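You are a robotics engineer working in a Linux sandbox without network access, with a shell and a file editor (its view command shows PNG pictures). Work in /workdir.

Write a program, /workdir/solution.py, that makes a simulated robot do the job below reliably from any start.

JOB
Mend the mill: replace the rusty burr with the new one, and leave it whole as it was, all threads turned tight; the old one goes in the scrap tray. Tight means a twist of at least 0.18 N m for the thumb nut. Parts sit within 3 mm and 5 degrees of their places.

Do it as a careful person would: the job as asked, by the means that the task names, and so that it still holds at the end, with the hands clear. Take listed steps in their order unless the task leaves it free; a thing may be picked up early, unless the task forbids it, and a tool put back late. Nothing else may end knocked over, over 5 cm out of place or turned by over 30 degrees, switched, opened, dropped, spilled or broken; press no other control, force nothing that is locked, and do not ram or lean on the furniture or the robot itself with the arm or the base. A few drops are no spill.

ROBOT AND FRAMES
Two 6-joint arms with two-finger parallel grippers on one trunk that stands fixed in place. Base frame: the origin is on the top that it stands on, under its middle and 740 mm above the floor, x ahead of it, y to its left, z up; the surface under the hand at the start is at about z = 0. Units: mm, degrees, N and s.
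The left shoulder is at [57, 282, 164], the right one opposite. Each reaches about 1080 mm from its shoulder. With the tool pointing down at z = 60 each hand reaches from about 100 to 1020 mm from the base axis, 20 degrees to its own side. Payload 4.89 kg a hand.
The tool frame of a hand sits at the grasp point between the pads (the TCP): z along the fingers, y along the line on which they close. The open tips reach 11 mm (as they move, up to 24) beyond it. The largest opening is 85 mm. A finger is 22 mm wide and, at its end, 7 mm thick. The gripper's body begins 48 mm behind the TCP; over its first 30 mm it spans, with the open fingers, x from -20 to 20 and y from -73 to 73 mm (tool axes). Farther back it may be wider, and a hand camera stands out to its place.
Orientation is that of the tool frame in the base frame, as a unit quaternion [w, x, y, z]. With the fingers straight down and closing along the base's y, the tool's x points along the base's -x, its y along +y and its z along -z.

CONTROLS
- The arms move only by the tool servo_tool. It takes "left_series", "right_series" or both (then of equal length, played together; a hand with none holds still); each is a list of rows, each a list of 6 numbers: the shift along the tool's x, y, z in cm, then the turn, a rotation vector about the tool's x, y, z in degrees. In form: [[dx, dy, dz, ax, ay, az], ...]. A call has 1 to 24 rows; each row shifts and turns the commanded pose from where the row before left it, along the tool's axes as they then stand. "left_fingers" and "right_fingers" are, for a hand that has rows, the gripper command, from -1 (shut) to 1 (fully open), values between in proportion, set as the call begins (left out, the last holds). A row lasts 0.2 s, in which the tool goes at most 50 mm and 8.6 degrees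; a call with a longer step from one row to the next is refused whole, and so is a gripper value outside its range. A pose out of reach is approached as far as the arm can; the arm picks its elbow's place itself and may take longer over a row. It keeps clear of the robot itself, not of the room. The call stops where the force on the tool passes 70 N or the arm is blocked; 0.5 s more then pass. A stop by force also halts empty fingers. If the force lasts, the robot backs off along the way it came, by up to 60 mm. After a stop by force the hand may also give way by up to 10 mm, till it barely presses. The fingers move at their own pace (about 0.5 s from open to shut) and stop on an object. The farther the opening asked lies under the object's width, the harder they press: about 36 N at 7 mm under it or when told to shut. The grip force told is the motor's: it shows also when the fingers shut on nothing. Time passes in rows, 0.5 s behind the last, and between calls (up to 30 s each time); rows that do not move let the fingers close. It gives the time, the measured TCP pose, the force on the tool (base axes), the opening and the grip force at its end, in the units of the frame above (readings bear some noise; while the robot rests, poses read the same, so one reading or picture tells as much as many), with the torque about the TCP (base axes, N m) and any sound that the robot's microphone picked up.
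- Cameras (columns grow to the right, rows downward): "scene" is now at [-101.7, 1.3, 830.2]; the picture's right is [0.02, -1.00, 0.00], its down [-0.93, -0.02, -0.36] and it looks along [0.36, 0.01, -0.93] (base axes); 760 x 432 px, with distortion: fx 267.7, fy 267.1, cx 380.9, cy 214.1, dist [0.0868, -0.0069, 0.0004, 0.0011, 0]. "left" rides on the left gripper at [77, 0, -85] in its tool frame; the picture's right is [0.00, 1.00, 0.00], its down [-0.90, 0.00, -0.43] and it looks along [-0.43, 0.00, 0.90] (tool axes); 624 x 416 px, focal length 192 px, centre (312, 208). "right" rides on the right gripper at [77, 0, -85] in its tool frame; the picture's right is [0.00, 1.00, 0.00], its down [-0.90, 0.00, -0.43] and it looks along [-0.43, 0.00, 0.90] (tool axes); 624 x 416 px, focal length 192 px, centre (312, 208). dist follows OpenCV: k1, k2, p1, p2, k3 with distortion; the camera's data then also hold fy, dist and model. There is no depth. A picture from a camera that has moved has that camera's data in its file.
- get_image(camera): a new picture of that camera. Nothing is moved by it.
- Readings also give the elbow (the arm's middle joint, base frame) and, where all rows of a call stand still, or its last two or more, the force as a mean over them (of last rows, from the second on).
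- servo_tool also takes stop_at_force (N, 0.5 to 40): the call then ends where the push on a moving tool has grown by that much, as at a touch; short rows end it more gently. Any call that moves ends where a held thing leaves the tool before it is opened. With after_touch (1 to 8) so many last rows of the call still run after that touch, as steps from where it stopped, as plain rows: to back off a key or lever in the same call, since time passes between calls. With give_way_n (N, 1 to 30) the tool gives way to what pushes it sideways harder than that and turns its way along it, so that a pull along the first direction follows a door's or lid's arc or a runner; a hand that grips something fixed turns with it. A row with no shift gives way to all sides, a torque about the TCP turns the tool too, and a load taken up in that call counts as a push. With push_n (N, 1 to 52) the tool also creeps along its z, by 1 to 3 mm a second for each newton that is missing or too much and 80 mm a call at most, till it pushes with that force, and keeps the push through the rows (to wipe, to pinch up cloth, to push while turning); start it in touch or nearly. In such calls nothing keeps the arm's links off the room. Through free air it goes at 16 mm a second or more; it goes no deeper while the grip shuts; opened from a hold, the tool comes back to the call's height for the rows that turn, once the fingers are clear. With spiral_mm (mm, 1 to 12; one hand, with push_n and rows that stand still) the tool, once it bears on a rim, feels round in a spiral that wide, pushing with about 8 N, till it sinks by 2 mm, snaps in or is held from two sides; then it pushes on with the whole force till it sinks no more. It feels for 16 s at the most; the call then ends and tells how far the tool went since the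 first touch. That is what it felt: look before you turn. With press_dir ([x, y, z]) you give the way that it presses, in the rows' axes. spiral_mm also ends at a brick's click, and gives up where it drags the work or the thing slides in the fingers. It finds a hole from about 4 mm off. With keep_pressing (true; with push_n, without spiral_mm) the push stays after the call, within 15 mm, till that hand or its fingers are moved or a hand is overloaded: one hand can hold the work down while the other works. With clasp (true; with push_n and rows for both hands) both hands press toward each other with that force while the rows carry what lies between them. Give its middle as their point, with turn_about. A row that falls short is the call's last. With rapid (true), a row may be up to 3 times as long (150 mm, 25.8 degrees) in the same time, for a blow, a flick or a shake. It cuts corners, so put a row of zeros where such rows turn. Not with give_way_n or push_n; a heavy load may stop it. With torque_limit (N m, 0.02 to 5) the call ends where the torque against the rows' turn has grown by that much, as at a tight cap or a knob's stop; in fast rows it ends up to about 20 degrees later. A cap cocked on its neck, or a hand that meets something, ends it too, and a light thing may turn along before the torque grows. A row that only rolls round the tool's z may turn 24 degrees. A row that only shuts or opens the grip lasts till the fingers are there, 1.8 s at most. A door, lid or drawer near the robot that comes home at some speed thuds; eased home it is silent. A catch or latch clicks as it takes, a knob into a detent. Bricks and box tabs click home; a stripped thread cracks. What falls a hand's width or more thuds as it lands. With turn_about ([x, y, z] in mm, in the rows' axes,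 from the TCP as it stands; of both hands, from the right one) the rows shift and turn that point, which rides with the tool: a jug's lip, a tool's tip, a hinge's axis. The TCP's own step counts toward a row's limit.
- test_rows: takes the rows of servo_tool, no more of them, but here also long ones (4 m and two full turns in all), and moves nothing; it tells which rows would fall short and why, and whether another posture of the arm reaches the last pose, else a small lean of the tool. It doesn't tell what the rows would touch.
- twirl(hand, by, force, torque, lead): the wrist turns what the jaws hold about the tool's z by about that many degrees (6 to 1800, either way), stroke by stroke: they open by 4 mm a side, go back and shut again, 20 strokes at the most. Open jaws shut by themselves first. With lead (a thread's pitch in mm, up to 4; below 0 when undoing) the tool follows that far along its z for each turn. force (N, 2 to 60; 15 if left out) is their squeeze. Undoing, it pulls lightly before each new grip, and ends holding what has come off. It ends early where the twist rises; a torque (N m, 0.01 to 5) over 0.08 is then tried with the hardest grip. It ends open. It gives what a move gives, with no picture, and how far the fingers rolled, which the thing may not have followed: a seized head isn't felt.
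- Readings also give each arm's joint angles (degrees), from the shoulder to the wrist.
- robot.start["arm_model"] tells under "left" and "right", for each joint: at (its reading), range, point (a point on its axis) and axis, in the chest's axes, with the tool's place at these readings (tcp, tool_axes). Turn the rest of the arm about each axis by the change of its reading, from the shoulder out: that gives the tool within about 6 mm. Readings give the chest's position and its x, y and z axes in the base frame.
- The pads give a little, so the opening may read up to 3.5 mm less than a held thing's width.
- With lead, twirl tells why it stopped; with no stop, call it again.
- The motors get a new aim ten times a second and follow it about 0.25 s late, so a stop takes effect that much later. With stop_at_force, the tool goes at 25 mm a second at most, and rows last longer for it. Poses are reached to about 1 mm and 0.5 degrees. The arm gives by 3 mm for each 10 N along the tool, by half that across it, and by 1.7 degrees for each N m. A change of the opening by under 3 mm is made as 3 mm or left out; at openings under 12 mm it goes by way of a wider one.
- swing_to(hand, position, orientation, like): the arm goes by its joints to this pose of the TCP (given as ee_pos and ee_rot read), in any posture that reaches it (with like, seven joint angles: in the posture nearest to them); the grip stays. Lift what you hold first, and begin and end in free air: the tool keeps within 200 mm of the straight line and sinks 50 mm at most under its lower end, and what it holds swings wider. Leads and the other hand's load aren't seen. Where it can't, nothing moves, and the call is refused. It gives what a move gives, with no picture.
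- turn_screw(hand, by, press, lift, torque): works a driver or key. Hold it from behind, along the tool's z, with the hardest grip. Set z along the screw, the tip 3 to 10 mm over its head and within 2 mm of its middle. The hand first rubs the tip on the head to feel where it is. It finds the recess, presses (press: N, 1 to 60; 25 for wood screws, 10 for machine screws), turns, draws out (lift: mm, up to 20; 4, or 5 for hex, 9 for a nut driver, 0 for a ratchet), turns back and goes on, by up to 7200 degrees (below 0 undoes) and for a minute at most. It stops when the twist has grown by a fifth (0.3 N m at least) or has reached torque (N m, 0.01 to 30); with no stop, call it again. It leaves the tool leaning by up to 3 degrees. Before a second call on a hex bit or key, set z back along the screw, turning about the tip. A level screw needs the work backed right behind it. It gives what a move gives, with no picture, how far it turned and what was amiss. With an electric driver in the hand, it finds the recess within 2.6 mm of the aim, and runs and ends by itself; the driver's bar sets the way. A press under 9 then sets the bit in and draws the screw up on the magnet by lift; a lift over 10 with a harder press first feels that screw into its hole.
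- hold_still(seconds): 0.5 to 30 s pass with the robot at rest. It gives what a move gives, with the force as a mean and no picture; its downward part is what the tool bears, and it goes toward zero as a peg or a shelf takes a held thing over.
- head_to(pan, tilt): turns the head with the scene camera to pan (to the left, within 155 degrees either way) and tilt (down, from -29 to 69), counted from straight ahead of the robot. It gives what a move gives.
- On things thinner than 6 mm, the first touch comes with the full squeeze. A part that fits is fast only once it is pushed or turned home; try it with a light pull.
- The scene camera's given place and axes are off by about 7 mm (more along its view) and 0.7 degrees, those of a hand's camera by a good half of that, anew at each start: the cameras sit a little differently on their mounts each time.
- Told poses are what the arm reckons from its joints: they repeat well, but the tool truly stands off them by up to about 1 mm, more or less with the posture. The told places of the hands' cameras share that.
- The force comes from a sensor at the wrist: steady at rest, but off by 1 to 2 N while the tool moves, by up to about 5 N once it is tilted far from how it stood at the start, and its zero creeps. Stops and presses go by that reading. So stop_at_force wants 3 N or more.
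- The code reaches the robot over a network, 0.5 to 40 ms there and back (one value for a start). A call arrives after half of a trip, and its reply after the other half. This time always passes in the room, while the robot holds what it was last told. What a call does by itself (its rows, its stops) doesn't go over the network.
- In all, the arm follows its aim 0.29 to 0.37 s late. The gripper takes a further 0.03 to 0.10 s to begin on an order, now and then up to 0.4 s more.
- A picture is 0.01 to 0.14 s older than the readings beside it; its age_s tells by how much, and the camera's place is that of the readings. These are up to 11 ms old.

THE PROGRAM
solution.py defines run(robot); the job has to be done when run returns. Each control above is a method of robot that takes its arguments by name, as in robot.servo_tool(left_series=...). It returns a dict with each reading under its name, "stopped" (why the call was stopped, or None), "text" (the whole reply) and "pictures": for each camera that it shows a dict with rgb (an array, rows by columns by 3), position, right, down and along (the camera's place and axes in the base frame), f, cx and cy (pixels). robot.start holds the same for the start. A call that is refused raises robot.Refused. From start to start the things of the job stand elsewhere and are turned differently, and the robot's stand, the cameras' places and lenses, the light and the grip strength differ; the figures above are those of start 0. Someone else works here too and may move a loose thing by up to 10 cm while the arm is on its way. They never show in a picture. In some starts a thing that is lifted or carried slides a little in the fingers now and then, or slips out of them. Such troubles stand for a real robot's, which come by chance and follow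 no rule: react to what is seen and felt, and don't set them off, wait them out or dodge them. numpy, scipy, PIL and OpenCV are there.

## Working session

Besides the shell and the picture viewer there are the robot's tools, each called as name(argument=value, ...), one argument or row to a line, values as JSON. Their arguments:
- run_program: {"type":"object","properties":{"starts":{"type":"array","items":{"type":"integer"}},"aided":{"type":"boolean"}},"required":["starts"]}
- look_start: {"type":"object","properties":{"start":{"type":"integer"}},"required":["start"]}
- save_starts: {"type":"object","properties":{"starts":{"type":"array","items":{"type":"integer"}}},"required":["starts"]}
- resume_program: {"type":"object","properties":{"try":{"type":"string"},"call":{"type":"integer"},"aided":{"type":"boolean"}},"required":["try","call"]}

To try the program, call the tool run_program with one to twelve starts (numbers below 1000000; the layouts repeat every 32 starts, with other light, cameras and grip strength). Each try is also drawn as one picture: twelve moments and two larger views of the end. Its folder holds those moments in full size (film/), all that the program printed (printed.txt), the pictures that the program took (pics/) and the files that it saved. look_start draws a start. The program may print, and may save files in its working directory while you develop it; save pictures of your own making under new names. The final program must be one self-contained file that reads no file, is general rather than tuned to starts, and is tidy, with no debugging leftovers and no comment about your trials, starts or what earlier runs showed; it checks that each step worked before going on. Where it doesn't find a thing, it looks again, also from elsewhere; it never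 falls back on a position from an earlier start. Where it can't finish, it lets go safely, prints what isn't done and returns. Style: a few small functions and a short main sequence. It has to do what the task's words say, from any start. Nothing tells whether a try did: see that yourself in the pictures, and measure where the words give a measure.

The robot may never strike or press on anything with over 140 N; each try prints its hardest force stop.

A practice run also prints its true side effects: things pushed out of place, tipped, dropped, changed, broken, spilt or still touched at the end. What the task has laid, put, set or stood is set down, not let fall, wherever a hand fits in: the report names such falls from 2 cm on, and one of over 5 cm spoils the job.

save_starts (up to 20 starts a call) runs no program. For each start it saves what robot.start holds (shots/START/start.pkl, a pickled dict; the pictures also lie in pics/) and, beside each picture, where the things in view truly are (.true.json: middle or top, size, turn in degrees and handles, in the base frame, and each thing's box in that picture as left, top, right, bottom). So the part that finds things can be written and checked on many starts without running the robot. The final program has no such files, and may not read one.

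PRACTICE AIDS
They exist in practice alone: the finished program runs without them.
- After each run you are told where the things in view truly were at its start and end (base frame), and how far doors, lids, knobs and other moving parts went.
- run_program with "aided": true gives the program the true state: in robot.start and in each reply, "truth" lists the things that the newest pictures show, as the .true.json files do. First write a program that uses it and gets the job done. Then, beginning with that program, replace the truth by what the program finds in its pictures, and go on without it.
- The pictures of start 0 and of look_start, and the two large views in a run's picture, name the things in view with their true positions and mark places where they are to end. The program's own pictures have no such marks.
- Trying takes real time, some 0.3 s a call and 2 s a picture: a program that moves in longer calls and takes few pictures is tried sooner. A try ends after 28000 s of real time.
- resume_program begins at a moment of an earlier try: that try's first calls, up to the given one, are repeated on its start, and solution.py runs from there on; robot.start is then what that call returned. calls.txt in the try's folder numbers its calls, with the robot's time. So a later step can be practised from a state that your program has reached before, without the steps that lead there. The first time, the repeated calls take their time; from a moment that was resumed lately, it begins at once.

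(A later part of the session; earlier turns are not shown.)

```bash
cd /workdir && ls && cat build.sh && wc -l src/* && cat src/1_geometry.py src/2_vision.py src/3_hand.py
```

```text
a1.py
build.sh
bundle.pkl
bundle.py
cal.pkl
ck.py
data.py
dims.py
dump.py
e1.py
e2.py
eng.py
inhand.py
lib0.py
mont.py
pics
runs
shots
show.py
solution.py
src
src_023
st.py
start0
t1.py
t2.py
t3.py
t4.py
t5.py
tail.py
tr.py
vt.py
x1.py
#!/bin/bash
cd /workdir
if [ "$1" = final ]; then cat src/[1-8]_*.py > solution.py; else cat src/[1-8]_*.py src/9_dev.py $1 > solution.py; fi
python3 -c "import ast;ast.parse(open('solution.py').read())" && wc -l solution.py
  210 src/1_geometry.py
  187 src/2_vision.py
  123 src/3_hand.py
  123 src/4_things.py
  172 src/5_bench.py
  196 src/6_handling.py
  264 src/7_job.py
   45 src/9_dev.py
 1320 total
"""Mend the mill: take it apart, swap the rusty burr for the new one, and put it together again.

The right hand does the work and finds everything with its camera, by matching models of the parts.
Poses are 4 x 4 matrices in the base frame; lengths are in mm and angles in degrees.
"""
import cv2
import numpy as np
from numpy.linalg import inv, norm
from scipy import ndimage
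from scipy.spatial.transform import Rotation


# ---------------------------------------------------------------- geometry

def frame(position=(0, 0, 0), yaw=0.0, rotation=None):
    pose = np.eye(4)
    pose[:3, :3] = Rotation.from_euler("z", yaw, degrees=True).as_matrix() if rotation is None else rotation
    pose[:3, 3] = position
    return pose


def turn(x=0.0, y=0.0, z=0.0):
    return frame(rotation=Rotation.from_rotvec([x, y, z], degrees=True).as_matrix())


def lifted(pose, height):
    return frame((0, 0, height)) @ pose


def apply(pose, points):
    return points @ pose[:3, :3].T + pose[:3, 3]


def unit(vectors):
    return vectors / np.maximum(norm(vectors, axis=-1, keepdims=True), 1e-9)


def heading(pose):
    """The turn of a pose about the vertical, from -120 to 240 as the wrist has it."""
    return (np.degrees(np.arctan2(-pose[0, 1], pose[1, 1])) + 120) % 360 - 120


def tilt(pose):
    return np.degrees(np.arccos(np.clip(pose[2, 2], -1, 1)))


def offset(start, end):
    """The shift and the rotation vector that lead from one pose to another."""
    rotation = Rotation.from_matrix(end[:3, :3] @ start[:3, :3].T)
    return np.r_[end[:3, 3] - start[:3, 3], rotation.as_rotvec(degrees=True)]


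def nudged(pose, step):
    return frame(pose[:3, 3] + step[:3], rotation=(turn(*step[3:]) @ pose)[:3, :3])


def at_height(pose, height):
    return lifted(pose, height - pose[2, 3])


def spun(pose, angle):
    return nudged(pose, (0, 0, 0, 0, 0, angle))


def downward(position, yaw):
    """The tool pointing straight down, with its camera on the side away from yaw."""
    return frame(position, yaw) @ turn(y=180)


def between(start, goal, step, angle=8.4):
    """Evenly spaced poses from one to another, by a turn about the vertical that the wrist can make."""
    swing = heading(goal) - heading(start)
    change = offset(start, spun(goal, -swing))
    count = int(max(norm(change[:3]) / step, (abs(swing) + norm(change[3:])) / angle)) + 1
    return np.array([spun(nudged(start, change * share), swing * share) for share in np.linspace(0, 1, count + 1)])


# ---------------------------------------------------------------- shapes

def circle(radius, corners=32):
    angle = np.arange(corners) * 2 * np.pi / corners
    return radius * np.c_[np.cos(angle), np.sin(angle)]


def box(half_x, half_y):
    return np.array([[1.0, 1], [-1, 1], [-1, -1], [1, -1]]) * [half_x, half_y]


def rounded(half_x, half_y, radius):
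    arcs = circle(radius, 12)[np.add.outer([0, 3, 6, 9], range(4)).ravel() % 12]
    return np.repeat(box(half_x - radius, half_y - radius), 4, axis=0) + arcs


def solid(outline, heights, colour="iron", scales=1.0, at=(0, 0)):
    """A convex body, given as rings of one outline at rising heights."""
    scales = np.broadcast_to(scales, len(heights))
    return np.array([np.c_[outline * s + at, np.full(len(outline), z)] for z, s in zip(heights, scales)]), colour


def hole(outline, height, facing=1, at=(0, 0)):
    """The rim of a hole in a level face."""
    return np.c_[outline + at, np.full(len(outline), height)], [0, 0, 40 * facing]


# Bounds on log(red / green), log(green / blue) and log brightness, each counted from the table's.
COLOURS = {
    "table": ((-0.1, -0.1, -1.2), (0.11, 0.17, 0.6)),
    "iron": ((0, -0.05, -4), (0.5, 0.5, -0.85)),
    "steel": ((0.11, 0.02, -1.3), (0.38, 0.45, 1)),
    "brass": ((0.1, 0.68, -3), (0.75, 4, 1)),
    "wood": ((0.22, 0.3, -1.1), (0.45, 0.63, 1)),
    "rust": ((0.52, 0.28, -2), (0.92, 0.8, 1)),
    "red": ((0.55, -0.1, -3), (4, 0.8, 1)),
    "blue": ((-0.7, -1, -3), (0.06, -0.18, 1)),
}


class Shape:
    """Convex solids and hole rims, sampled along their edges."""

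    def __init__(self, solids, holes=(), spacing=2.5):
        edges, self.hulls = [], []
        for rings, colour in solids:
            ahead = np.roll(rings, -1, axis=1)
            sides = unit(np.cross(ahead[:-1] - rings[:-1], rings[1:] - rings[:-1]))
            up = np.tile([0.0, 0, 1], (1, rings.shape[1], 1))
            faces = np.concatenate([-up, sides, up]) * np.r_[40, np.diff(rings[:, 0, 2]), 40][:, None, None]
            level = np.concatenate([rings, ahead, faces[:-1], faces[1:]], 2)
            rising = np.concatenate([rings[:-1], rings[1:], 20 * sides, 20 * np.roll(sides, 1, axis=1)], 2)
            rows = np.concatenate([level, rising]).reshape(-1, 12)
            edges.append(np.c_[rows, np.tile([*rings.mean((0, 1)), list(COLOURS).index(colour)], (len(rows), 1))])
            normals = np.vstack([sides.reshape(-1, 3), [[0, 0, -1], [0, 0, 1]]])
            self.hulls.append((normals, (rings.reshape(-1, 3) @ normals.T).max(0)))
        for ring, facing in holes:
            edges.append(np.c_[ring, np.roll(ring, -1, axis=0), np.tile([*facing, 0, 0, 0, 0, 0, 0, -1], (len(ring), 1))])
        edges = np.vstack(edges)
        counts = np.maximum(1, np.round(norm(edges[:, 3:6] - edges[:, :3], axis=1) / spacing)).astype(int)
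        share = np.concatenate([(np.arange(n) + 0.5) / n for n in counts])[:, None]
        start, end, self.left, self.right, core, colour = np.hsplit(np.repeat(edges, counts, axis=0), [3, 6, 9, 12, 15])
        self.points, self.tangents = start + share * (end - start), unit(end - start)
        self.inner, self.colour = 0.75 * self.points + 0.25 * core, colour[:, 0].astype(int)
        self.sharp = (unit(self.left) * unit(self.right)).sum(1) < 0.5
        self.middle = (self.points.min(0) + self.points.max(0)) / 2
        self.radius = norm(self.points - self.middle, axis=1).max()
        self.sparse = self.points[np.unique(self.points // 10, axis=0, return_index=True)[1]]

    def distance(self, points):
        """How far points lie outside the shape, at least."""
        distance = norm(points - self.middle, axis=-1) - self.radius
        near = distance < 80
        distance[near] = np.min([(points[near] @ normals.T - offsets).max(-1) for normals, offsets in self.hulls], axis=0)
        return distance

    def lowest(self, pose):
        return (self.points @ pose[2, :3]).min() + pose[2, 3]

    def hides(self, eye, points, margin):
        """Which points cannot be seen from the eye."""
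        near = norm(np.cross(unit(points - eye), self.middle - eye), axis=1) < self.radius + 2
        hidden, rays = np.zeros(len(points), bool), points[near] - eye
        for normals, offsets in self.hulls:
            rate = rays @ normals.T + 1e-9
            meet = (offsets + margin - normals @ eye) / rate
            hidden[near] |= np.where(rate < 0, meet, 0).max(1, initial=0) < np.where(rate > 0, meet, 1).min(1, initial=1)
        return hidden

    def seen_edges(self, eye):
        """The samples on the silhouette, and on creases between faces that both show wide enough."""
        sight = (eye - self.points) / ((eye - self.points) ** 2).sum(1, keepdims=True)
        left, right = (self.left * sight).sum(1), (self.right * sight).sum(1)
        index = np.flatnonzero(((left > 0) != (right > 0)) | (self.sharp & (np.minimum(left, right) > 0.02)))
        return index[~self.hides(eye, self.points[index], -0.2)]


def burr_shape(colour):
    return Shape([solid(rounded(23, 23, 7.1), (0, 22), colour)], [hole(circle(17.4, 40), 22), hole(circle(14), 0, -1)])


def finger_reach(opening):
    """How far the finger tips lie beyond the TCP."""
    return np.sqrt(57.15 ** 2 - (opening / 2 - 4.93) ** 2) - 32.5


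def gripper_shape(opening):
    tip, solids = finger_reach(opening), [solid(box(20, 73), (-120, -48))]
    for side in (1, -1):
        solids.append(solid(box(11.2, 4), (tip - 40, tip), at=(0, side * (opening / 2 + 4))))
        solids.append(solid(box(15, 24), (-60, tip - 38), at=(0, side * (opening / 2 + 23))))
    return Shape(solids, spacing=6)


HALF_FLANGE = np.array([[14.9, -28.3], [72, -12.3], [78, -7.3], [78, 7.3], [72, 12.3], [14.9, 28.3]])
BODY = Shape([solid(rounded(95, 60, 11), (0, 9.4)), solid(box(82, 47.7), (9.4, 61.5)),
              solid(rounded(85.5, 50.6, 4), (61.5, 77.7)), solid(rounded(83.4, 49, 6.9), (77.7, 84))]
             + [solid(circle(9, 12), (84, 100), at=(x, 0)) for x in (66, -66)]
             + [solid(circle(3, 8), (100, 115), "steel", at=(x, 0)) for x in (66, -66)], spacing=4)
SHAFT = Shape([solid(circle(6.1, 16), (100, 150.7), "steel"), solid(circle(5.3, 6), (150.7, 162), "steel")], spacing=1.2)
HOPPER = Shape([solid(np.vstack([HALF_FLANGE, -HALF_FLANGE]), (0, 3), "red"),
                solid(circle(1, 48), (3, 23.3, 42), "red", (21.8, 30.15, 30.15))],
               [hole(circle(26.4, 48), 42)] + [hole(circle(3.5, 12), z, facing, (x, 0))
                                               for x in (66, -66) for z, facing in ((3, 1), (0, -1))])
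NUT = Shape([solid(circle(8.5, 24), (0, 6.3), "brass"), solid(circle(12.1), (6.3, 20), "brass")],
            [hole(circle(3.1, 12), 20), hole(circle(3.1, 12), 0, -1)], spacing=2)
CRANK = Shape([solid(circle(12), (0, 16.3)), solid(box(42.5, 6.9), (0, 3.7), at=(42.5, 0)),
               solid(circle(1), (3.7, 16.3, 29.2, 36), "wood", (6.9, 12.1, 12.3, 6.4), (75.2, 0))])
BLOCK = Shape([solid(rounded(49.4, 37.2, 7.2), (0, 20), "wood")], spacing=4)
TRAY = Shape([solid(rounded(59.6, 49.6, 9.3), (0, 4), "blue")]
             + [solid(box(52, 1.5), (4, 28), "blue", at=(0, y)) for y in (48.1, -48.1)]
             + [solid(box(1.5, 42), (4, 28), "blue", at=(x, 0)) for x in (58.1, -58.1)], spacing=4)
POST = Shape([solid(circle(42, 12), (0, 500))], spacing=20)


# ---------------------------------------------------------------- pictures

# Expected errors of a pose (x, y, z and turns about them) when it is fitted to pictures.
FLAT = (5, 5, 0.02, 0.005, 0.005, 5)
FREE = (5, 5, 5, 5, 5, 5)
HELD = (0.2, 0.2, 3, 1, 1, 4)
DIRECTIONS = 12


def chroma(rgb):
    logs = np.log(cv2.GaussianBlur(rgb, (0, 0), 0.6) + 8)
    return np.dstack([logs[..., 0] - logs[..., 1], logs[..., 1] - logs[..., 2], logs.max(2)])


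def salience(slope, level):
    """How surely a change of colour at this brightness is an edge, from 0 to 1."""
    return slope ** 2 / (slope ** 2 + (0.1 * (level + 60)) ** 2)


class Lens:
    """What is learnt about the hand camera: the error of its mount, and the table's colour in it."""

    def __init__(self, picture):
        colours = chroma(picture["rgb"].astype(np.float32))[20:220, 150:470].reshape(-1, 3)
        lit = (colours[:, 2] > np.median(colours[:, 2])) & (colours[:, 0] < np.percentile(colours[:, 0], 60))
        self.table, self.correction = np.median(colours[lit], axis=0), np.eye(4)


class View:
    """A picture of the hand camera, with maps of its colours and edge directions."""

    def __init__(self, picture, lens, tool, opening):
        self.lens, self.tool, self.gripper = lens, tool, gripper_shape(opening)
        self.rgb = picture["rgb"].astype(np.float32)
        self.focus, self.centre = picture["f"], np.array([picture["cx"], picture["cy"]]) - 0.5
        self.size = np.array(self.rgb.shape[1::-1])
        axes = Rotation.from_matrix(np.array([picture["right"], picture["down"], picture["along"]]).T)
        self.told = frame(picture["position"], rotation=axes.as_matrix())
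        colours = chroma(self.rgb) - lens.table
        inside = [np.minimum(colours - low, high - colours) * [12, 12, 4] + 0.5 for low, high in COLOURS.values()]
        self.colours = np.clip(np.min(inside, axis=3), 0, 1).astype(np.float16)
        soft = cv2.GaussianBlur(self.rgb, (0, 0), 0.6)
        dx, dy = cv2.Sobel(soft, -1, 1, 0, scale=0.2), cv2.Sobel(soft, -1, 0, 1, scale=0.2)
        slope = np.hypot(norm(dx, axis=2), norm(dy, axis=2))
        double = np.arctan2(2 * (dx * dy).sum(2), (dx * dx - dy * dy).sum(2))
        strength = salience(slope, norm(soft, axis=2)) * (slope >= 0.6 * cv2.dilate(slope, np.ones((3, 3))))
        maps = [strength * (0.5 + 0.5 * np.cos(double - 2 * np.pi * k / DIRECTIONS)) ** 6 for k in range(DIRECTIONS)]
        self.edges = np.array([cv2.GaussianBlur(cv2.dilate(m, np.ones((2, 2))), (0, 0), 0.8) for m in maps], np.float16)

    def camera(self):
        return self.told @ self.lens.correction

    def project(self, points):
        local = apply(inv(self.camera()).astype(points.dtype), points)
        return local[..., :2] * (self.focus / np.maximum(local[..., 2:], 1.0)) + self.centre.astype(points.dtype)

    def sample(self, maps, layer, points):
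        pixels = (self.project(points) + 0.5).astype(np.int32)
        column, row = np.clip(pixels[..., 0], 0, self.size[0] - 1), np.clip(pixels[..., 1], 0, self.size[1] - 1)
        return maps.ravel().take((layer * self.size[1] + row) * self.size[0] + column).astype(np.float32)

    def colour(self, name, points):
        return self.sample(self.colours, list(COLOURS).index(name), points)

    def clear(self, points, others=()):
        """Which points lie in the picture, hidden neither by the gripper nor by other things."""
        pixels, eye = self.project(points), self.camera()[:3, 3]
        clear = ((pixels > 3) & (pixels < self.size - 4)).all(1)
        nearer = points + 2 * unit(eye - points)
        for shape, pose in [(self.gripper, self.tool), *others]:
            back = inv(pose)
            clear[clear] = ~shape.hides(apply(back, eye), apply(back, nearer[clear]), 0.7)
        return clear

    def ground(self, points):
        """Where the lines of sight through points meet the table."""
        eye = self.camera()[:3, 3]
        return eye + (points - eye) * eye[2] / np.maximum(eye[2] - points[:, 2:], 1)

    def outline(self, shape, pose, others=(), most=1000):
        """The edge samples that should show: their numbers, places, pixels and normals in the picture."""
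        index = shape.seen_edges(apply(inv(pose), self.camera()[:3, 3]))
        index = index[::len(index) // most + 1]
        index = index[self.clear(apply(pose, shape.points[index]), others)]
        points = apply(pose, shape.points[index])
        pixels = self.project(points)
        along = self.project(points + shape.tangents[index] @ pose[:3, :3].T) - pixels
        return index, points, pixels, unit(along)[:, ::-1] * [1, -1]

    def edge_offsets(self, pixels, normals, reach):
        """How far along each normal the nearest clear edge lies, and how clear it is."""
        steps = np.arange(-reach - 1.5, reach + 1.6, 0.5)
        profile = 0
        for shift in (-0.8, 0, 0.8):
            at = (pixels + shift * normals[:, ::-1] * [1, -1])[:, None] + steps[:, None] * normals[:, None]
            profile = profile + cv2.remap(self.rgb, at.astype(np.float32), None, cv2.INTER_CUBIC) / 3
        slope = norm(profile[:, 3:] - profile[:, :-3], axis=2)
        level = norm(profile[:, 3:] + profile[:, :-3], axis=2)[:, 1:-1] / 2
        before, peak, after = slope[:, :-2], slope[:, 1:-1], slope[:, 2:]
        place = steps[2:-3] + 0.25 + np.clip(0.25 * (after - before) / np.maximum(2 * peak - before - after, 1e-6), -1, 1)
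        strength = np.where((peak >= before) & (peak > after), salience(peak, level), 0)
        best = np.arange(len(pixels)), (strength * np.exp(-0.5 * (place / reach) ** 2)).argmax(1)
        return place[best], strength[best]

    def equations(self, shape, pose, others, reach):
        """Weighted edge offsets, and how they depend on a step of the thing and on one of the camera."""
        index, points, pixels, normals = self.outline(shape, pose, others)
        if not len(index):
            return np.zeros((0, 13))
        offsets, strength = self.edge_offsets(pixels, normals, reach)
        rates = np.stack([((self.project(points + step) - pixels) * normals).sum(1) / 0.01 for step in np.eye(3) * 0.01], 1)
        camera = self.camera()
        turning = [np.radians(np.cross(points - origin[:3, 3], rates)) for origin in (pose, camera)]
        rows = np.c_[rates, turning[0], -rates @ camera[:3, :3], -turning[1] @ camera[:3, :3], offsets]
        return rows * (np.sqrt(strength) / (1 + (offsets / (0.35 * reach)) ** 2))[:, None]


def fit(shape, pose, views, others=(), errors=FLAT, reaches=(3, 3, 2, 2, 1.5, 1.5, 1.5)):
    """Refines a pose so that the shape's edges lie on those of the pictures."""
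    prior, stiffness = pose, 1 / np.square(errors)
    for reach in reaches:
        rows = np.vstack([view.equations(shape, pose, others, reach) for view in views])
        rates = rows[:, :6]
        wanted = rates.T @ rows[:, 12] + stiffness * offset(pose, prior)
        pose = nudged(pose, np.linalg.solve(rates.T @ rates + np.diag(stiffness), wanted))
    return pose


def match(shape, pose, views, others=()):
    """How well edges and colours bear out a pose, from 0 to 1."""
    edges, colours = [np.zeros(4)], [np.zeros(1)]
    for view in views:
        index, _, pixels, normals = view.outline(shape, pose, others)
        if len(index):
            offsets, strength = view.edge_offsets(pixels, normals, 1.5)
            edges.append(strength * np.exp(-0.5 * (offsets / 0.6) ** 2))
            index = index[shape.colour[index] >= 0]
            colours.append(view.sample(view.colours, shape.colour[index], apply(pose, shape.inner[index])))
    return np.concatenate(edges).mean() * min(1.0, 0.3 + np.concatenate(colours).mean())


def sweep(shape, poses, views, others, reach, step, rises=0):
    """Shifts each pose over a grid, and gives the best shift of each, the likeliest first. Coarse grids go by colour alone."""
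    line = np.arange(-(reach // step), reach // step + 1) * step
    shifts = np.stack(np.meshgrid(line, line, rises), -1).reshape(-1, 1, 3).astype(np.float32)
    found = []
    for pose in poses:
        edges, colours = [np.zeros((len(shifts), 4))], [np.zeros((len(shifts), 1))]
        for view in views:
            index, points, _, normals = view.outline(shape, pose, others, 90)
            if step <= 3:
                direction = np.round(np.arctan2(normals[:, 1], normals[:, 0]) / np.pi * DIRECTIONS).astype(int) % DIRECTIONS
                edges.append(view.sample(view.edges, direction, points.astype(np.float32) + shifts))
            index = index[shape.colour[index] >= 0][::3 if step <= 3 else 1]
            inner = apply(pose, shape.inner[index]).astype(np.float32)
            colours.append(view.sample(view.colours, shape.colour[index], inner + shifts))
        scores = np.hstack(colours).mean(1)
        if step <= 3:
            scores = np.hstack(edges).mean(1) * np.minimum(1, 0.3 + scores)
        scores *= shape.lowest(pose) + shifts[:, 0, 2] > -step - 1
        found.append((scores.max(), frame(shifts[scores.argmax(), 0]) @ pose))
    return [pose for _, pose in sorted(found, key=lambda item: -item[0])]


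def best_fit(shape, poses, views, others=(), errors=FLAT):
    fitted = [fit(shape, pose, views, others, errors) for pose in poses]
    return max(((match(shape, pose, views, others), pose) for pose in fitted), key=lambda item: item[0])


def calibrate(lens, shapes, views, poses):
    """Finds the error of the camera's mount from views of one assembly, each with its apparent pose."""
    lateral = np.vstack([np.c_[np.eye(2), -view.camera()[:2, :3] @ inv(view.told)[:3, :3] @ view.tool[:3, :2]] for view in views])
    solution = np.linalg.lstsq(lateral, np.concatenate([pose[:2, 3] for pose in poses]), rcond=None)[0]
    lens.correction = frame(inv(views[0].told)[:3, :3] @ views[0].tool[:3, :2] @ solution[2:])
    yaw = heading(poses[0]) + np.median([offset(poses[0], pose)[5] for pose in poses])
    pose = frame((*solution[:2], 0), yaw)
    stiffness = 1 / np.square([*FLAT, 4, 4, 4, 0.4, 0.4, 0.4])
    for reach in (5, 5, 4, 4, 3, 3, 2, 2, 1.5, 1.5, 1.5):
        placed = [(shape, pose @ seat) for shape, seat in shapes]
        rows = np.vstack([view.equations(*placed[i], placed[:i] + placed[i + 1:], reach) for view in views for i in (0, 1)])
        rates = rows[:, :12]
        wanted = rates.T @ rows[:, 12] - stiffness * np.r_[np.zeros(6), offset(np.eye(4), lens.correction)]
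        step = np.linalg.solve(rates.T @ rates + np.diag(stiffness), wanted)
        pose, lens.correction = nudged(pose, step[:6] * [1, 1, 0, 0, 0, 1]), nudged(lens.correction, step[6:])
    return pose


# ---------------------------------------------------------------- the hand

STILL = [[0.0] * 6]
GIVE = np.array([0.012, 0.012, 0.025])  # cm for each N
ARM_BASE = np.array([60.0, -420.0])


class Failure(Exception):
    """The job cannot go on."""


class Mishap(Exception):
    """A step went wrong, and is worth another attempt."""


def rows_along(poses):
    steps = [offset(np.eye(4), inv(before) @ after) for before, after in zip(poses, poses[1:])]
    return [(step / [10, 10, 10, 1, 1, 1]).tolist() for step in steps]


def roll(angle):
    """Rows that turn the downward tool about the vertical."""
    count = int(abs(angle) / 23.9) + 1
    return [[0, 0, 0, 0, 0, -angle / count]] * count


def rise(height):
    return [[0, 0, -height / 10, 0, 0, 0]]


class Hand:
    """One arm. It keeps track of the commanded pose (aim), from which rows are counted."""

    def __init__(self, robot, side):
        self.robot, self.side, self.reply = robot, side, robot.start
        self.aim, self.load, self.free_force = self.pose(), None, self.read("force")

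    def read(self, name):
        return np.array(self.reply[f"{self.side}_{name}"], float)

    def pose(self):
        return frame(self.read("ee_pos"), rotation=Rotation.from_quat(np.roll(self.read("ee_rot"), -1)).as_matrix())

    def play(self, rows, opening=None, **options):
        """Plays rows, and tells whether they were stopped."""
        options[f"{self.side}_series"] = np.array(rows, float).tolist()
        if opening is not None:
            options[f"{self.side}_fingers"] = opening / 42.5 - 1
        start, self.reply = self.aim[:3, 3], self.robot.servo_tool(**options)
        for row in rows:
            self.aim = self.aim @ frame(10 * np.array(row[:3])) @ turn(*row[3:])
        stopped, way = self.reply["stopped"], unit(self.aim[:3, 3] - start)
        if stopped and "row's line" in stopped:
            self.aim = frame(start + way * (way @ (self.read("ee_pos") - start)), rotation=self.aim[:3, :3])
        elif stopped or "push_n" in options or "out of reach" in self.reply["text"] or not self.is_at(self.aim):
            self.aim = self.pose()
        if self.load and self.read("width") < self.load.width - 5:
            part, self.load = self.load, None
            part.pose = self.pose() @ part.held
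            raise Mishap(f"the {part.name} slipped out of the fingers")
        return bool(stopped)

    def is_at(self, pose):
        return np.abs(offset(self.pose(), pose)).max() < 3.5

    def move(self, goal, opening=None, step=40, **options):
        rows = rows_along(between(self.aim, goal, step)) + STILL
        return any(self.play(rows[first:first + 24], opening, **options) for first in range(0, len(rows), 24))

    def arrive(self, goal, opening=None, step=40):
        """Moves through free air, makes good what that misses by, and tells whether the hand is there."""
        for _ in range(2):
            if np.abs(offset(self.aim, goal)).max() > 0.1 and self.move(goal, opening, step):
                break
        self.free_force = self.read("force")
        return self.is_at(goal)

    def bear(self, push):
        """Shifts the tool a little, until it pushes on what it holds with a force given in its own axes."""
        self.play(STILL * 3)
        for _ in range(4):
            missing = push + (self.read("mean force") - self.free_force) @ self.aim[:3, :3]
            if np.abs(missing).max() < 0.6:
                break
            self.play([[*(missing * GIVE), 0, 0, 0]] + STILL * 3)

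    def grip(self, opening):
        self.play(STILL * 2, opening)
        return self.read("width")

    def reaches(self, goal):
        """Whether the arm can go to a pose from above."""
        stops = [self.aim, at_height(self.aim, 220), at_height(goal, 220), goal]
        rows = sum((rows_along(between(start, end, 200, 30)) for start, end in zip(stops, stops[1:])), [])
        return "every row" in self.robot.test_rows(**{f"{self.side}_series": rows})["text"]


def placed_balls(poses, balls):
    """Balls (centre and radius) that ride with a pose, for each of many poses."""
    centres = balls[:, :3] @ poses[:, :3, :3].transpose(0, 2, 1) + poses[:, None, :3, 3]
    return np.dstack([centres, np.broadcast_to(balls[:, 3], centres.shape[:2])])


def finger_balls(opening):
    tip, half = finger_reach(opening), opening / 2
    balls = [(x, half + 3.5, tip - depth, 3.5) for x in (-9, 0, 9) for depth in (3.5, 12, 21)]
    balls = np.array(balls + [(0, half + 10, tip - 34, 10), (0, half + 17, tip - 50, 15), (0, half + 11, -62, 20)])
    return np.vstack([balls, balls * [1, -1, 1, 1]])


def hand_balls(tools, opening):
    """The right hand with its camera and wrist as balls, for each of many tool poses."""
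    body = [(0, 0, -72, 22), (0, 0, -115, 40), (0, 0, -160, 42), (0, 0, -200, 45), (45, 0, -115, 20), (77, 0, -95, 26)]
    wrist = tools[:, :3, 3] - 242 * tools[:, :3, 2]
    outward = wrist[:, :2] - ARM_BASE
    plane = np.arctan2(outward[:, 1], outward[:, 0]) - np.arcsin(134 / np.maximum(norm(outward, axis=1), 135))
    across = np.c_[-np.sin(plane), np.cos(plane), 0 * plane]
    housing = wrist + 100 * unit(np.cross(across, tools[:, :3, 2]))
    joints = np.stack([wrist, housing, housing - 64 * across, housing - 127 * across], 1)
    joints = np.dstack([joints, np.full(joints.shape[:2], 52)])
    return np.hstack([placed_balls(tools, np.vstack([finger_balls(opening), body])), joints])
```

```bash
cd /workdir && cat src/4_things.py src/5_bench.py
```

```text
# ---------------------------------------------------------------- things and space

class Thing:
    """Something on the table. Its colour gathers round its waist, and it looks the same after a turn by period."""

    def __init__(self, name, shape, colour, waist, size, period):
        self.name, self.shape, self.colour, self.period = name, shape, colour, period
        self.waist, self.size = np.array(waist, float), size
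        self.pose, self.mounted = None, False


class Part(Thing):
    """A loose part of the mill.

    seat: its pose on the mill; entry: how far above that it begins to engage; force: the push that seats it.
    grip: the TCP's height above its foot, the opening to approach with, and its width in the fingers.
    yaws: the turns of the hand against it with which it can be fitted; flips: those with which it can be tipped over.
    """

    def __init__(self, looks, seat, entry, force, grip, yaws, flips):
        super().__init__(*looks)
        self.seat, self.entry, self.force, self.yaws, self.flips = seat, entry, force, yaws, flips
        self.grip_height, self.opening, self.width = grip
        self.held = None


def new_burr(name, colour):
    looks = name, burr_shape(colour), colour, (0, 0, 11), 40, 90
    return Part(looks, frame((0, 0, 78)), 12, 6, (37, 64, 46.1), range(0, 360, 90), range(0, 360, 90))


def new_nut(x):
    looks = "thumb nut", NUT, "brass", (0, 0, 13), 22, 0
    return Part(looks, frame((x, 0, 104)), 9, 5, (29, 42, 25.6), range(0, 360, 30), range(0, 360, 15))


def new_hopper():
    looks = "hopper", HOPPER, "red", (0, 0, 32), 50, 180
    return Part(looks, frame((0, 0, 100)), 22, 6, (38.3, 78, 60.1), (0, 180, 25, -25, 155, 205), (90, 270))


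def new_crank():
    looks = "crank", CRANK, "wood", (75.2, 0, 23), 24, 360
    return Part(looks, frame((0, 0, 147.4)), 19, 12, (25.6, 42, 23.2), (0, 25, -25, 50, -50), (90, 270))


CELL = 8
GRID = np.mgrid[0:560:CELL, -440:520:CELL, CELL / 2:290:CELL].transpose(1, 2, 3, 0)


class Space:
    """How far it is to the things that have no model.

    All counts as filled until a picture shows it empty, but tall things, like standing cards, lean away from the robot.
    """

    def __init__(self):
        self.empty, self.field = np.zeros(GRID.shape[:3], bool), None

    def carve(self, views, known):
        for shape, pose in known:
            self.empty[~self.empty] = shape.distance(apply(inv(pose), GRID[~self.empty])) < CELL
        for view in views:
            points = GRID[~self.empty]
            explained = (view.colour("table", points) > 0.5) | ~view.clear(view.ground(points), known)
            self.empty[~self.empty] = explained & view.clear(points, known) & (points[:, 2] < view.camera()[2, 3])
        filled = np.logical_and.accumulate(~self.empty, axis=2)
        footprint = ndimage.binary_opening(filled[..., 0], np.ones((2, 2)))
        depth = CELL * ndimage.maximum_filter1d(footprint.cumsum(0), 9, axis=1)
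        filled &= GRID[..., 2] < (footprint * (15 + 2.9 * depth))[..., None]
        outside, inside = ndimage.distance_transform_edt(~filled), ndimage.distance_transform_edt(filled)
        self.field = CELL * np.where(filled, 0.5 - inside, outside - 0.5)

    def distance(self, points):
        return ndimage.map_coordinates(self.field, np.moveaxis((points - GRID[0, 0, 0]) / CELL, -1, 0), order=1, mode="nearest")


def colour_peaks(thing, views, others, weight, space=None):
    """The places of the grid at which the pictures agree best on the thing's colour, the likeliest first.

    Given the space, a colour counts for less where something else lies behind that may have it.
    """
    points, total, count = GRID[weight > 0], 0, 0.5
    for view in views:
        seen, ground = view.clear(points, others), view.ground(points)
        trust = np.where(view.clear(ground, others) & (space.distance(ground) > 0), 1, 0.35) if space else 1
        total, count = total + seen * trust * view.colour(thing.colour, points), count + seen
    share = np.zeros(weight.shape)
    share[weight > 0] = (total / count) ** 2
    share = weight * ndimage.gaussian_filter(share, thing.size / CELL / 3, mode="constant")
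    peaks = (share == ndimage.maximum_filter(share, 2 * thing.size // CELL + 1)) & (share > 0.02 * share.max())
    return list(GRID[peaks][np.argsort(-share[peaks])])


def fit_standing(thing, place, views, others):
    """The best pose of a thing that stands upright with its foot near a place."""
    poses = [frame(place, yaw) for yaw in range(0, thing.period, 6)]
    return best_fit(thing.shape, sweep(thing.shape, poses, views, others, 36, 3)[:4], views, others)


def on_table(part, pose):
    return lifted(pose, -part.shape.lowest(pose))


def fit_lying(part, place, views, others):
    """The best pose of a part that lies any way up near a place."""
    shape, starts = part.shape, []
    for side in (0, 90, 180, 270) if part.period == 360 else (0, 90, 180):
        yaws = range(0, 360 if side % 180 else max(part.period, 1), 10)
        poses = [frame(place, yaw) @ turn(x=side) @ frame(-part.waist) for yaw in yaws]
        poses = sweep(shape, poses, views, others, 1.1 * part.size, part.size / 12 + 2, range(-28, 37, 4))
        poses += [on_table(part, pose) for pose in poses if shape.lowest(pose) < 12]
        starts += sweep(shape, poses, views, others, 6, 1.5, (-6, -4, -2, 0, 2, 4))[:3]
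    for _ in range(2):
        score, pose = best_fit(shape, starts, views, others, FREE)
        starts = [pose] + [nudged(pose, step) for step in np.vstack([np.eye(6), -np.eye(6)]) * [2, 2, 3, 6, 6, 4]]
    if abs(shape.lowest(pose)) < 3:
        square = abs(tilt(pose) - 90) > 85
        rest = frame(pose[:3, 3], heading(pose)) @ turn(y=180 * (tilt(pose) > 90)) if square else pose
        return best_fit(shape, [on_table(part, rest)], views, others)
    return score, pose


# ---------------------------------------------------------------- seeing and moving about

SURE = 0.3
STATIONS = [downward((240, 60, 340), 0), downward((330, -170, 300), 0), downward((220, 200, 300), 180),
            downward((240, -100, 340), 120), downward((200, 160, 340), 60)]


class Bench:
    """The right hand, and all that is known of the things on the table."""

    def __init__(self, robot):
        self.robot, self.hand = robot, Hand(robot, "right")
        self.lens, self.space = None, Space()
        self.mill = Thing("mill", BODY, "iron", (0, 0, 60), 90, 180)
        self.shaft = Thing("shaft", SHAFT, "steel", (0, 0, 156), 10, 60)
        self.tray = Thing("scrap tray", TRAY, "blue", (0, 0, 12), 80, 180)
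        self.block = Thing("block", BLOCK, "wood", (0, 0, 20), 60, 180)
        self.crank, self.hopper, self.nuts = new_crank(), new_hopper(), [new_nut(66), new_nut(-66)]
        self.rusty, self.new = new_burr("rusty burr", "rust"), new_burr("new burr", "steel")
        self.things = [self.mill, self.shaft, self.tray, self.block, self.crank, self.hopper, *self.nuts, self.rusty, self.new]

    def others(self, *skipped):
        known = [thing for thing in self.things if thing.pose is not None and thing not in skipped]
        return [(POST, np.eye(4))] + [(thing.shape, thing.pose) for thing in known]

    def look(self):
        picture = self.robot.get_image(camera="right")["pictures"]["right"]
        self.lens, self.hand.aim = self.lens or Lens(picture), self.hand.pose()
        if self.hand.load:
            self.hand.load.pose = self.hand.pose() @ self.hand.load.held
        return View(picture, self.lens, self.hand.pose(), float(self.hand.read("width")))

    def crowding(self, balls, margin, *skipped):
        """For each set of balls, by how much they come nearer than the margin to the table and the things on it."""
        centres, radii = balls[..., :3], balls[..., 3]
        gaps = np.min([shape.distance(apply(inv(pose), centres)) for shape, pose in self.others(*skipped)], axis=0)
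        cramped = np.maximum(margin + radii - gaps, 0) + 0.3 * np.maximum(margin + radii - self.space.distance(centres), 0)
        return cramped.sum(-1) + 20 * np.maximum(0.5 + radii - centres[..., 2], 0).sum(-1)

    def is_vacant(self, point):
        return all(shape.distance(apply(inv(pose), point[None])) > 0 for shape, pose in self.others(self.shaft))

    def moving_balls(self, tools, opening):
        """The hand and its load as balls."""
        balls, part = hand_balls(tools, opening), self.hand.load
        if part:
            points = apply(part.held, part.shape.sparse)
            balls = np.hstack([balls, placed_balls(tools, np.c_[points, np.full(len(points), -0.6)])])
        return balls

    def clear_level(self, tools, lowest):
        """The lowest height at which the hand and its load pass freely through these poses."""
        levels, costs = lowest + np.arange(0, max(300 - lowest, 1), 10), []
        for level in levels:
            balls = self.moving_balls(np.array([at_height(tool, level) for tool in tools]), self.hand.read("width"))
            low = np.maximum(14 + balls[..., 3] - balls[..., 2], 0).sum()
            costs.append(self.crowding(balls, 14, self.hand.load).sum() + low)
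            if costs[-1] < 1:
                break
        return levels[np.argmin(costs + 0.2 * levels[:len(costs)])]

    def travel(self, goal, opening=None):
        """Goes up, across and down to a pose, and tells whether the hand got there."""
        start = self.hand.aim
        level = self.clear_level(between(start, goal, 12), max(start[2, 3], goal[2, 3]))
        for height in (level, max(level, 240)):
            self.hand.arrive(at_height(self.hand.aim, height))
            if self.hand.arrive(at_height(goal, height), opening):
                return self.hand.arrive(goal, opening, 25)
        return False

    def look_around(self, place, height):
        """Pictures of a place from three sides."""
        centre = np.clip(place[:2], (125, -330), (410, 420))
        centre = ARM_BASE + unit(centre - ARM_BASE) * max(norm(centre - ARM_BASE), 300)
        views = []
        for yaw in (-50, 65, 180) if heading(self.hand.aim) < 65 else (180, 65, -50):
            station = downward((*centre, 0), yaw)
            self.travel(at_height(station, self.clear_level([station], height)))
            views.append(self.look())
        return views

    def note(self, thing, pose):
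        """Takes a new pose of a thing. What is mounted on the mill goes with it."""
        if thing is self.mill:
            for rider in self.things:
                if rider.mounted:
                    rider.pose = pose @ inv(thing.pose) @ rider.pose
        thing.pose = pose

    def track(self, thing, views, reach=10):
        """Measures a thing near where it is expected, and tells whether it is there."""
        others = self.others(thing)
        turned = [spun(thing.pose, angle) for angle in (range(-9, 10, 3) if thing.period else [0])]
        starts = [thing.pose] + sweep(thing.shape, turned, views, others, reach, 1)[:2]
        score, pose = best_fit(thing.shape, starts, views, others)
        if score > SURE:
            self.note(thing, pose)
        return score > SURE

    def find_stack(self, stack, views):
        """Finds things that stand squarely on each other at known heights, by the colour of the first."""
        (first, height), others = stack[0], self.others()
        layer = GRID[..., 2] // CELL == (height + first.waist[2]) // CELL
        for extra in [None, *STATIONS[2:]]:
            if extra is not None:
                self.hand.move(at_height(self.hand.aim, 340))
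                self.hand.move(extra)
                views = [*views[:2], self.look()]
            best = 0, []
            for place in colour_peaks(first, views, others, layer)[:4]:
                pose = fit_standing(first, (*place[:2], height), views, others)[1]
                placed = [(thing.shape, at_height(pose, z)) for thing, z in stack]
                fits = [best_fit(shape, [start], views, others + placed[:i] + placed[i + 1:])
                        for i, (shape, start) in enumerate(placed)]
                best = max(best, (np.mean([score for score, _ in fits]), fits), key=lambda item: item[0])
            if best[0] > 0.24:
                for (thing, _), (_, pose) in zip(stack, best[1]):
                    thing.pose = pose
                return
        raise Failure(f"the {stack[-1][0].name} was not found")

    def find_moved(self, thing):
        """Looks for the mill or the tray round the place where it stood."""
        last = thing.pose
        others = self.others(thing, *(rider for rider in self.things if rider.mounted))
        for height in (240, 300):
            views = self.look_around(last[:3, 3], height)
            places = last[:3, 3] + np.mgrid[-72:73:72, -72:73:72, 0:1].reshape(3, -1).T
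            score, pose = max((fit_standing(thing, place, views, others) for place in places), key=lambda item: item[0])
            if score > SURE:
                return self.note(thing, nearest_alike(pose, last, thing.period))
        raise Failure(f"the {thing.name} was not found")

    def likelihood(self, part, place):
        """For each cell of the grid, how likely a part that was lost at a place has come to rest there."""
        gap = np.min([GRID[..., 2]] + [shape.distance(apply(inv(pose), GRID)) for shape, pose in self.others(part)[1:]], axis=0)
        possible = (gap > 2) & (gap < 50) & (self.space.distance(GRID) > -16)
        return possible * (0.1 + 1 / (1 + (norm(GRID[..., :2] - place[:2], axis=-1) / 70) ** 2))

    def find_loose(self, part):
        """Looks for a part that fell or was moved, first round the place where it was last known."""
        last, others, tried = part.pose, self.others(part), []
        part.pose, part.mounted = None, False
        self.travel(at_height(self.hand.aim, max(self.hand.aim[2, 3], 200)))
        self.hand.grip(85)
        weight = self.likelihood(part, apply(last, part.waist))
        for station in [last, *STATIONS[:3]]:
            views = self.look_around(station[:3, 3], 220)
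            places = colour_peaks(part, views, others, weight, self.space)[:3]
            if best_fit(part.shape, [last], views, others, FREE)[0] > SURE:
                places.insert(0, apply(last, part.waist))
            for place in places:
                if any(norm(place - other) < 12 for other in tried):
                    continue
                tried.append(place)
                close = self.look_around(place, place[2] + 80)
                near = weight * (norm(GRID - place, axis=-1) < 30)
                place = [*colour_peaks(part, close, others, near, self.space), place][0]
                score, pose = fit_lying(part, place, close, others)
                if score > SURE and self.is_vacant(apply(pose, part.waist)):
                    part.pose = nearest_alike(pose, last, part.period)
                    return
        raise Failure(f"the {part.name} was not found")


def nearest_alike(pose, wanted, period):
    """Of the poses in which a thing looks the same, the one that is turned least from the wanted."""
    alike = [pose @ turn(z=angle) for angle in range(0, 360, period or 5)]
    return max(alike, key=lambda other: (other[:3, :3] * wanted[:3, :3]).sum())
```

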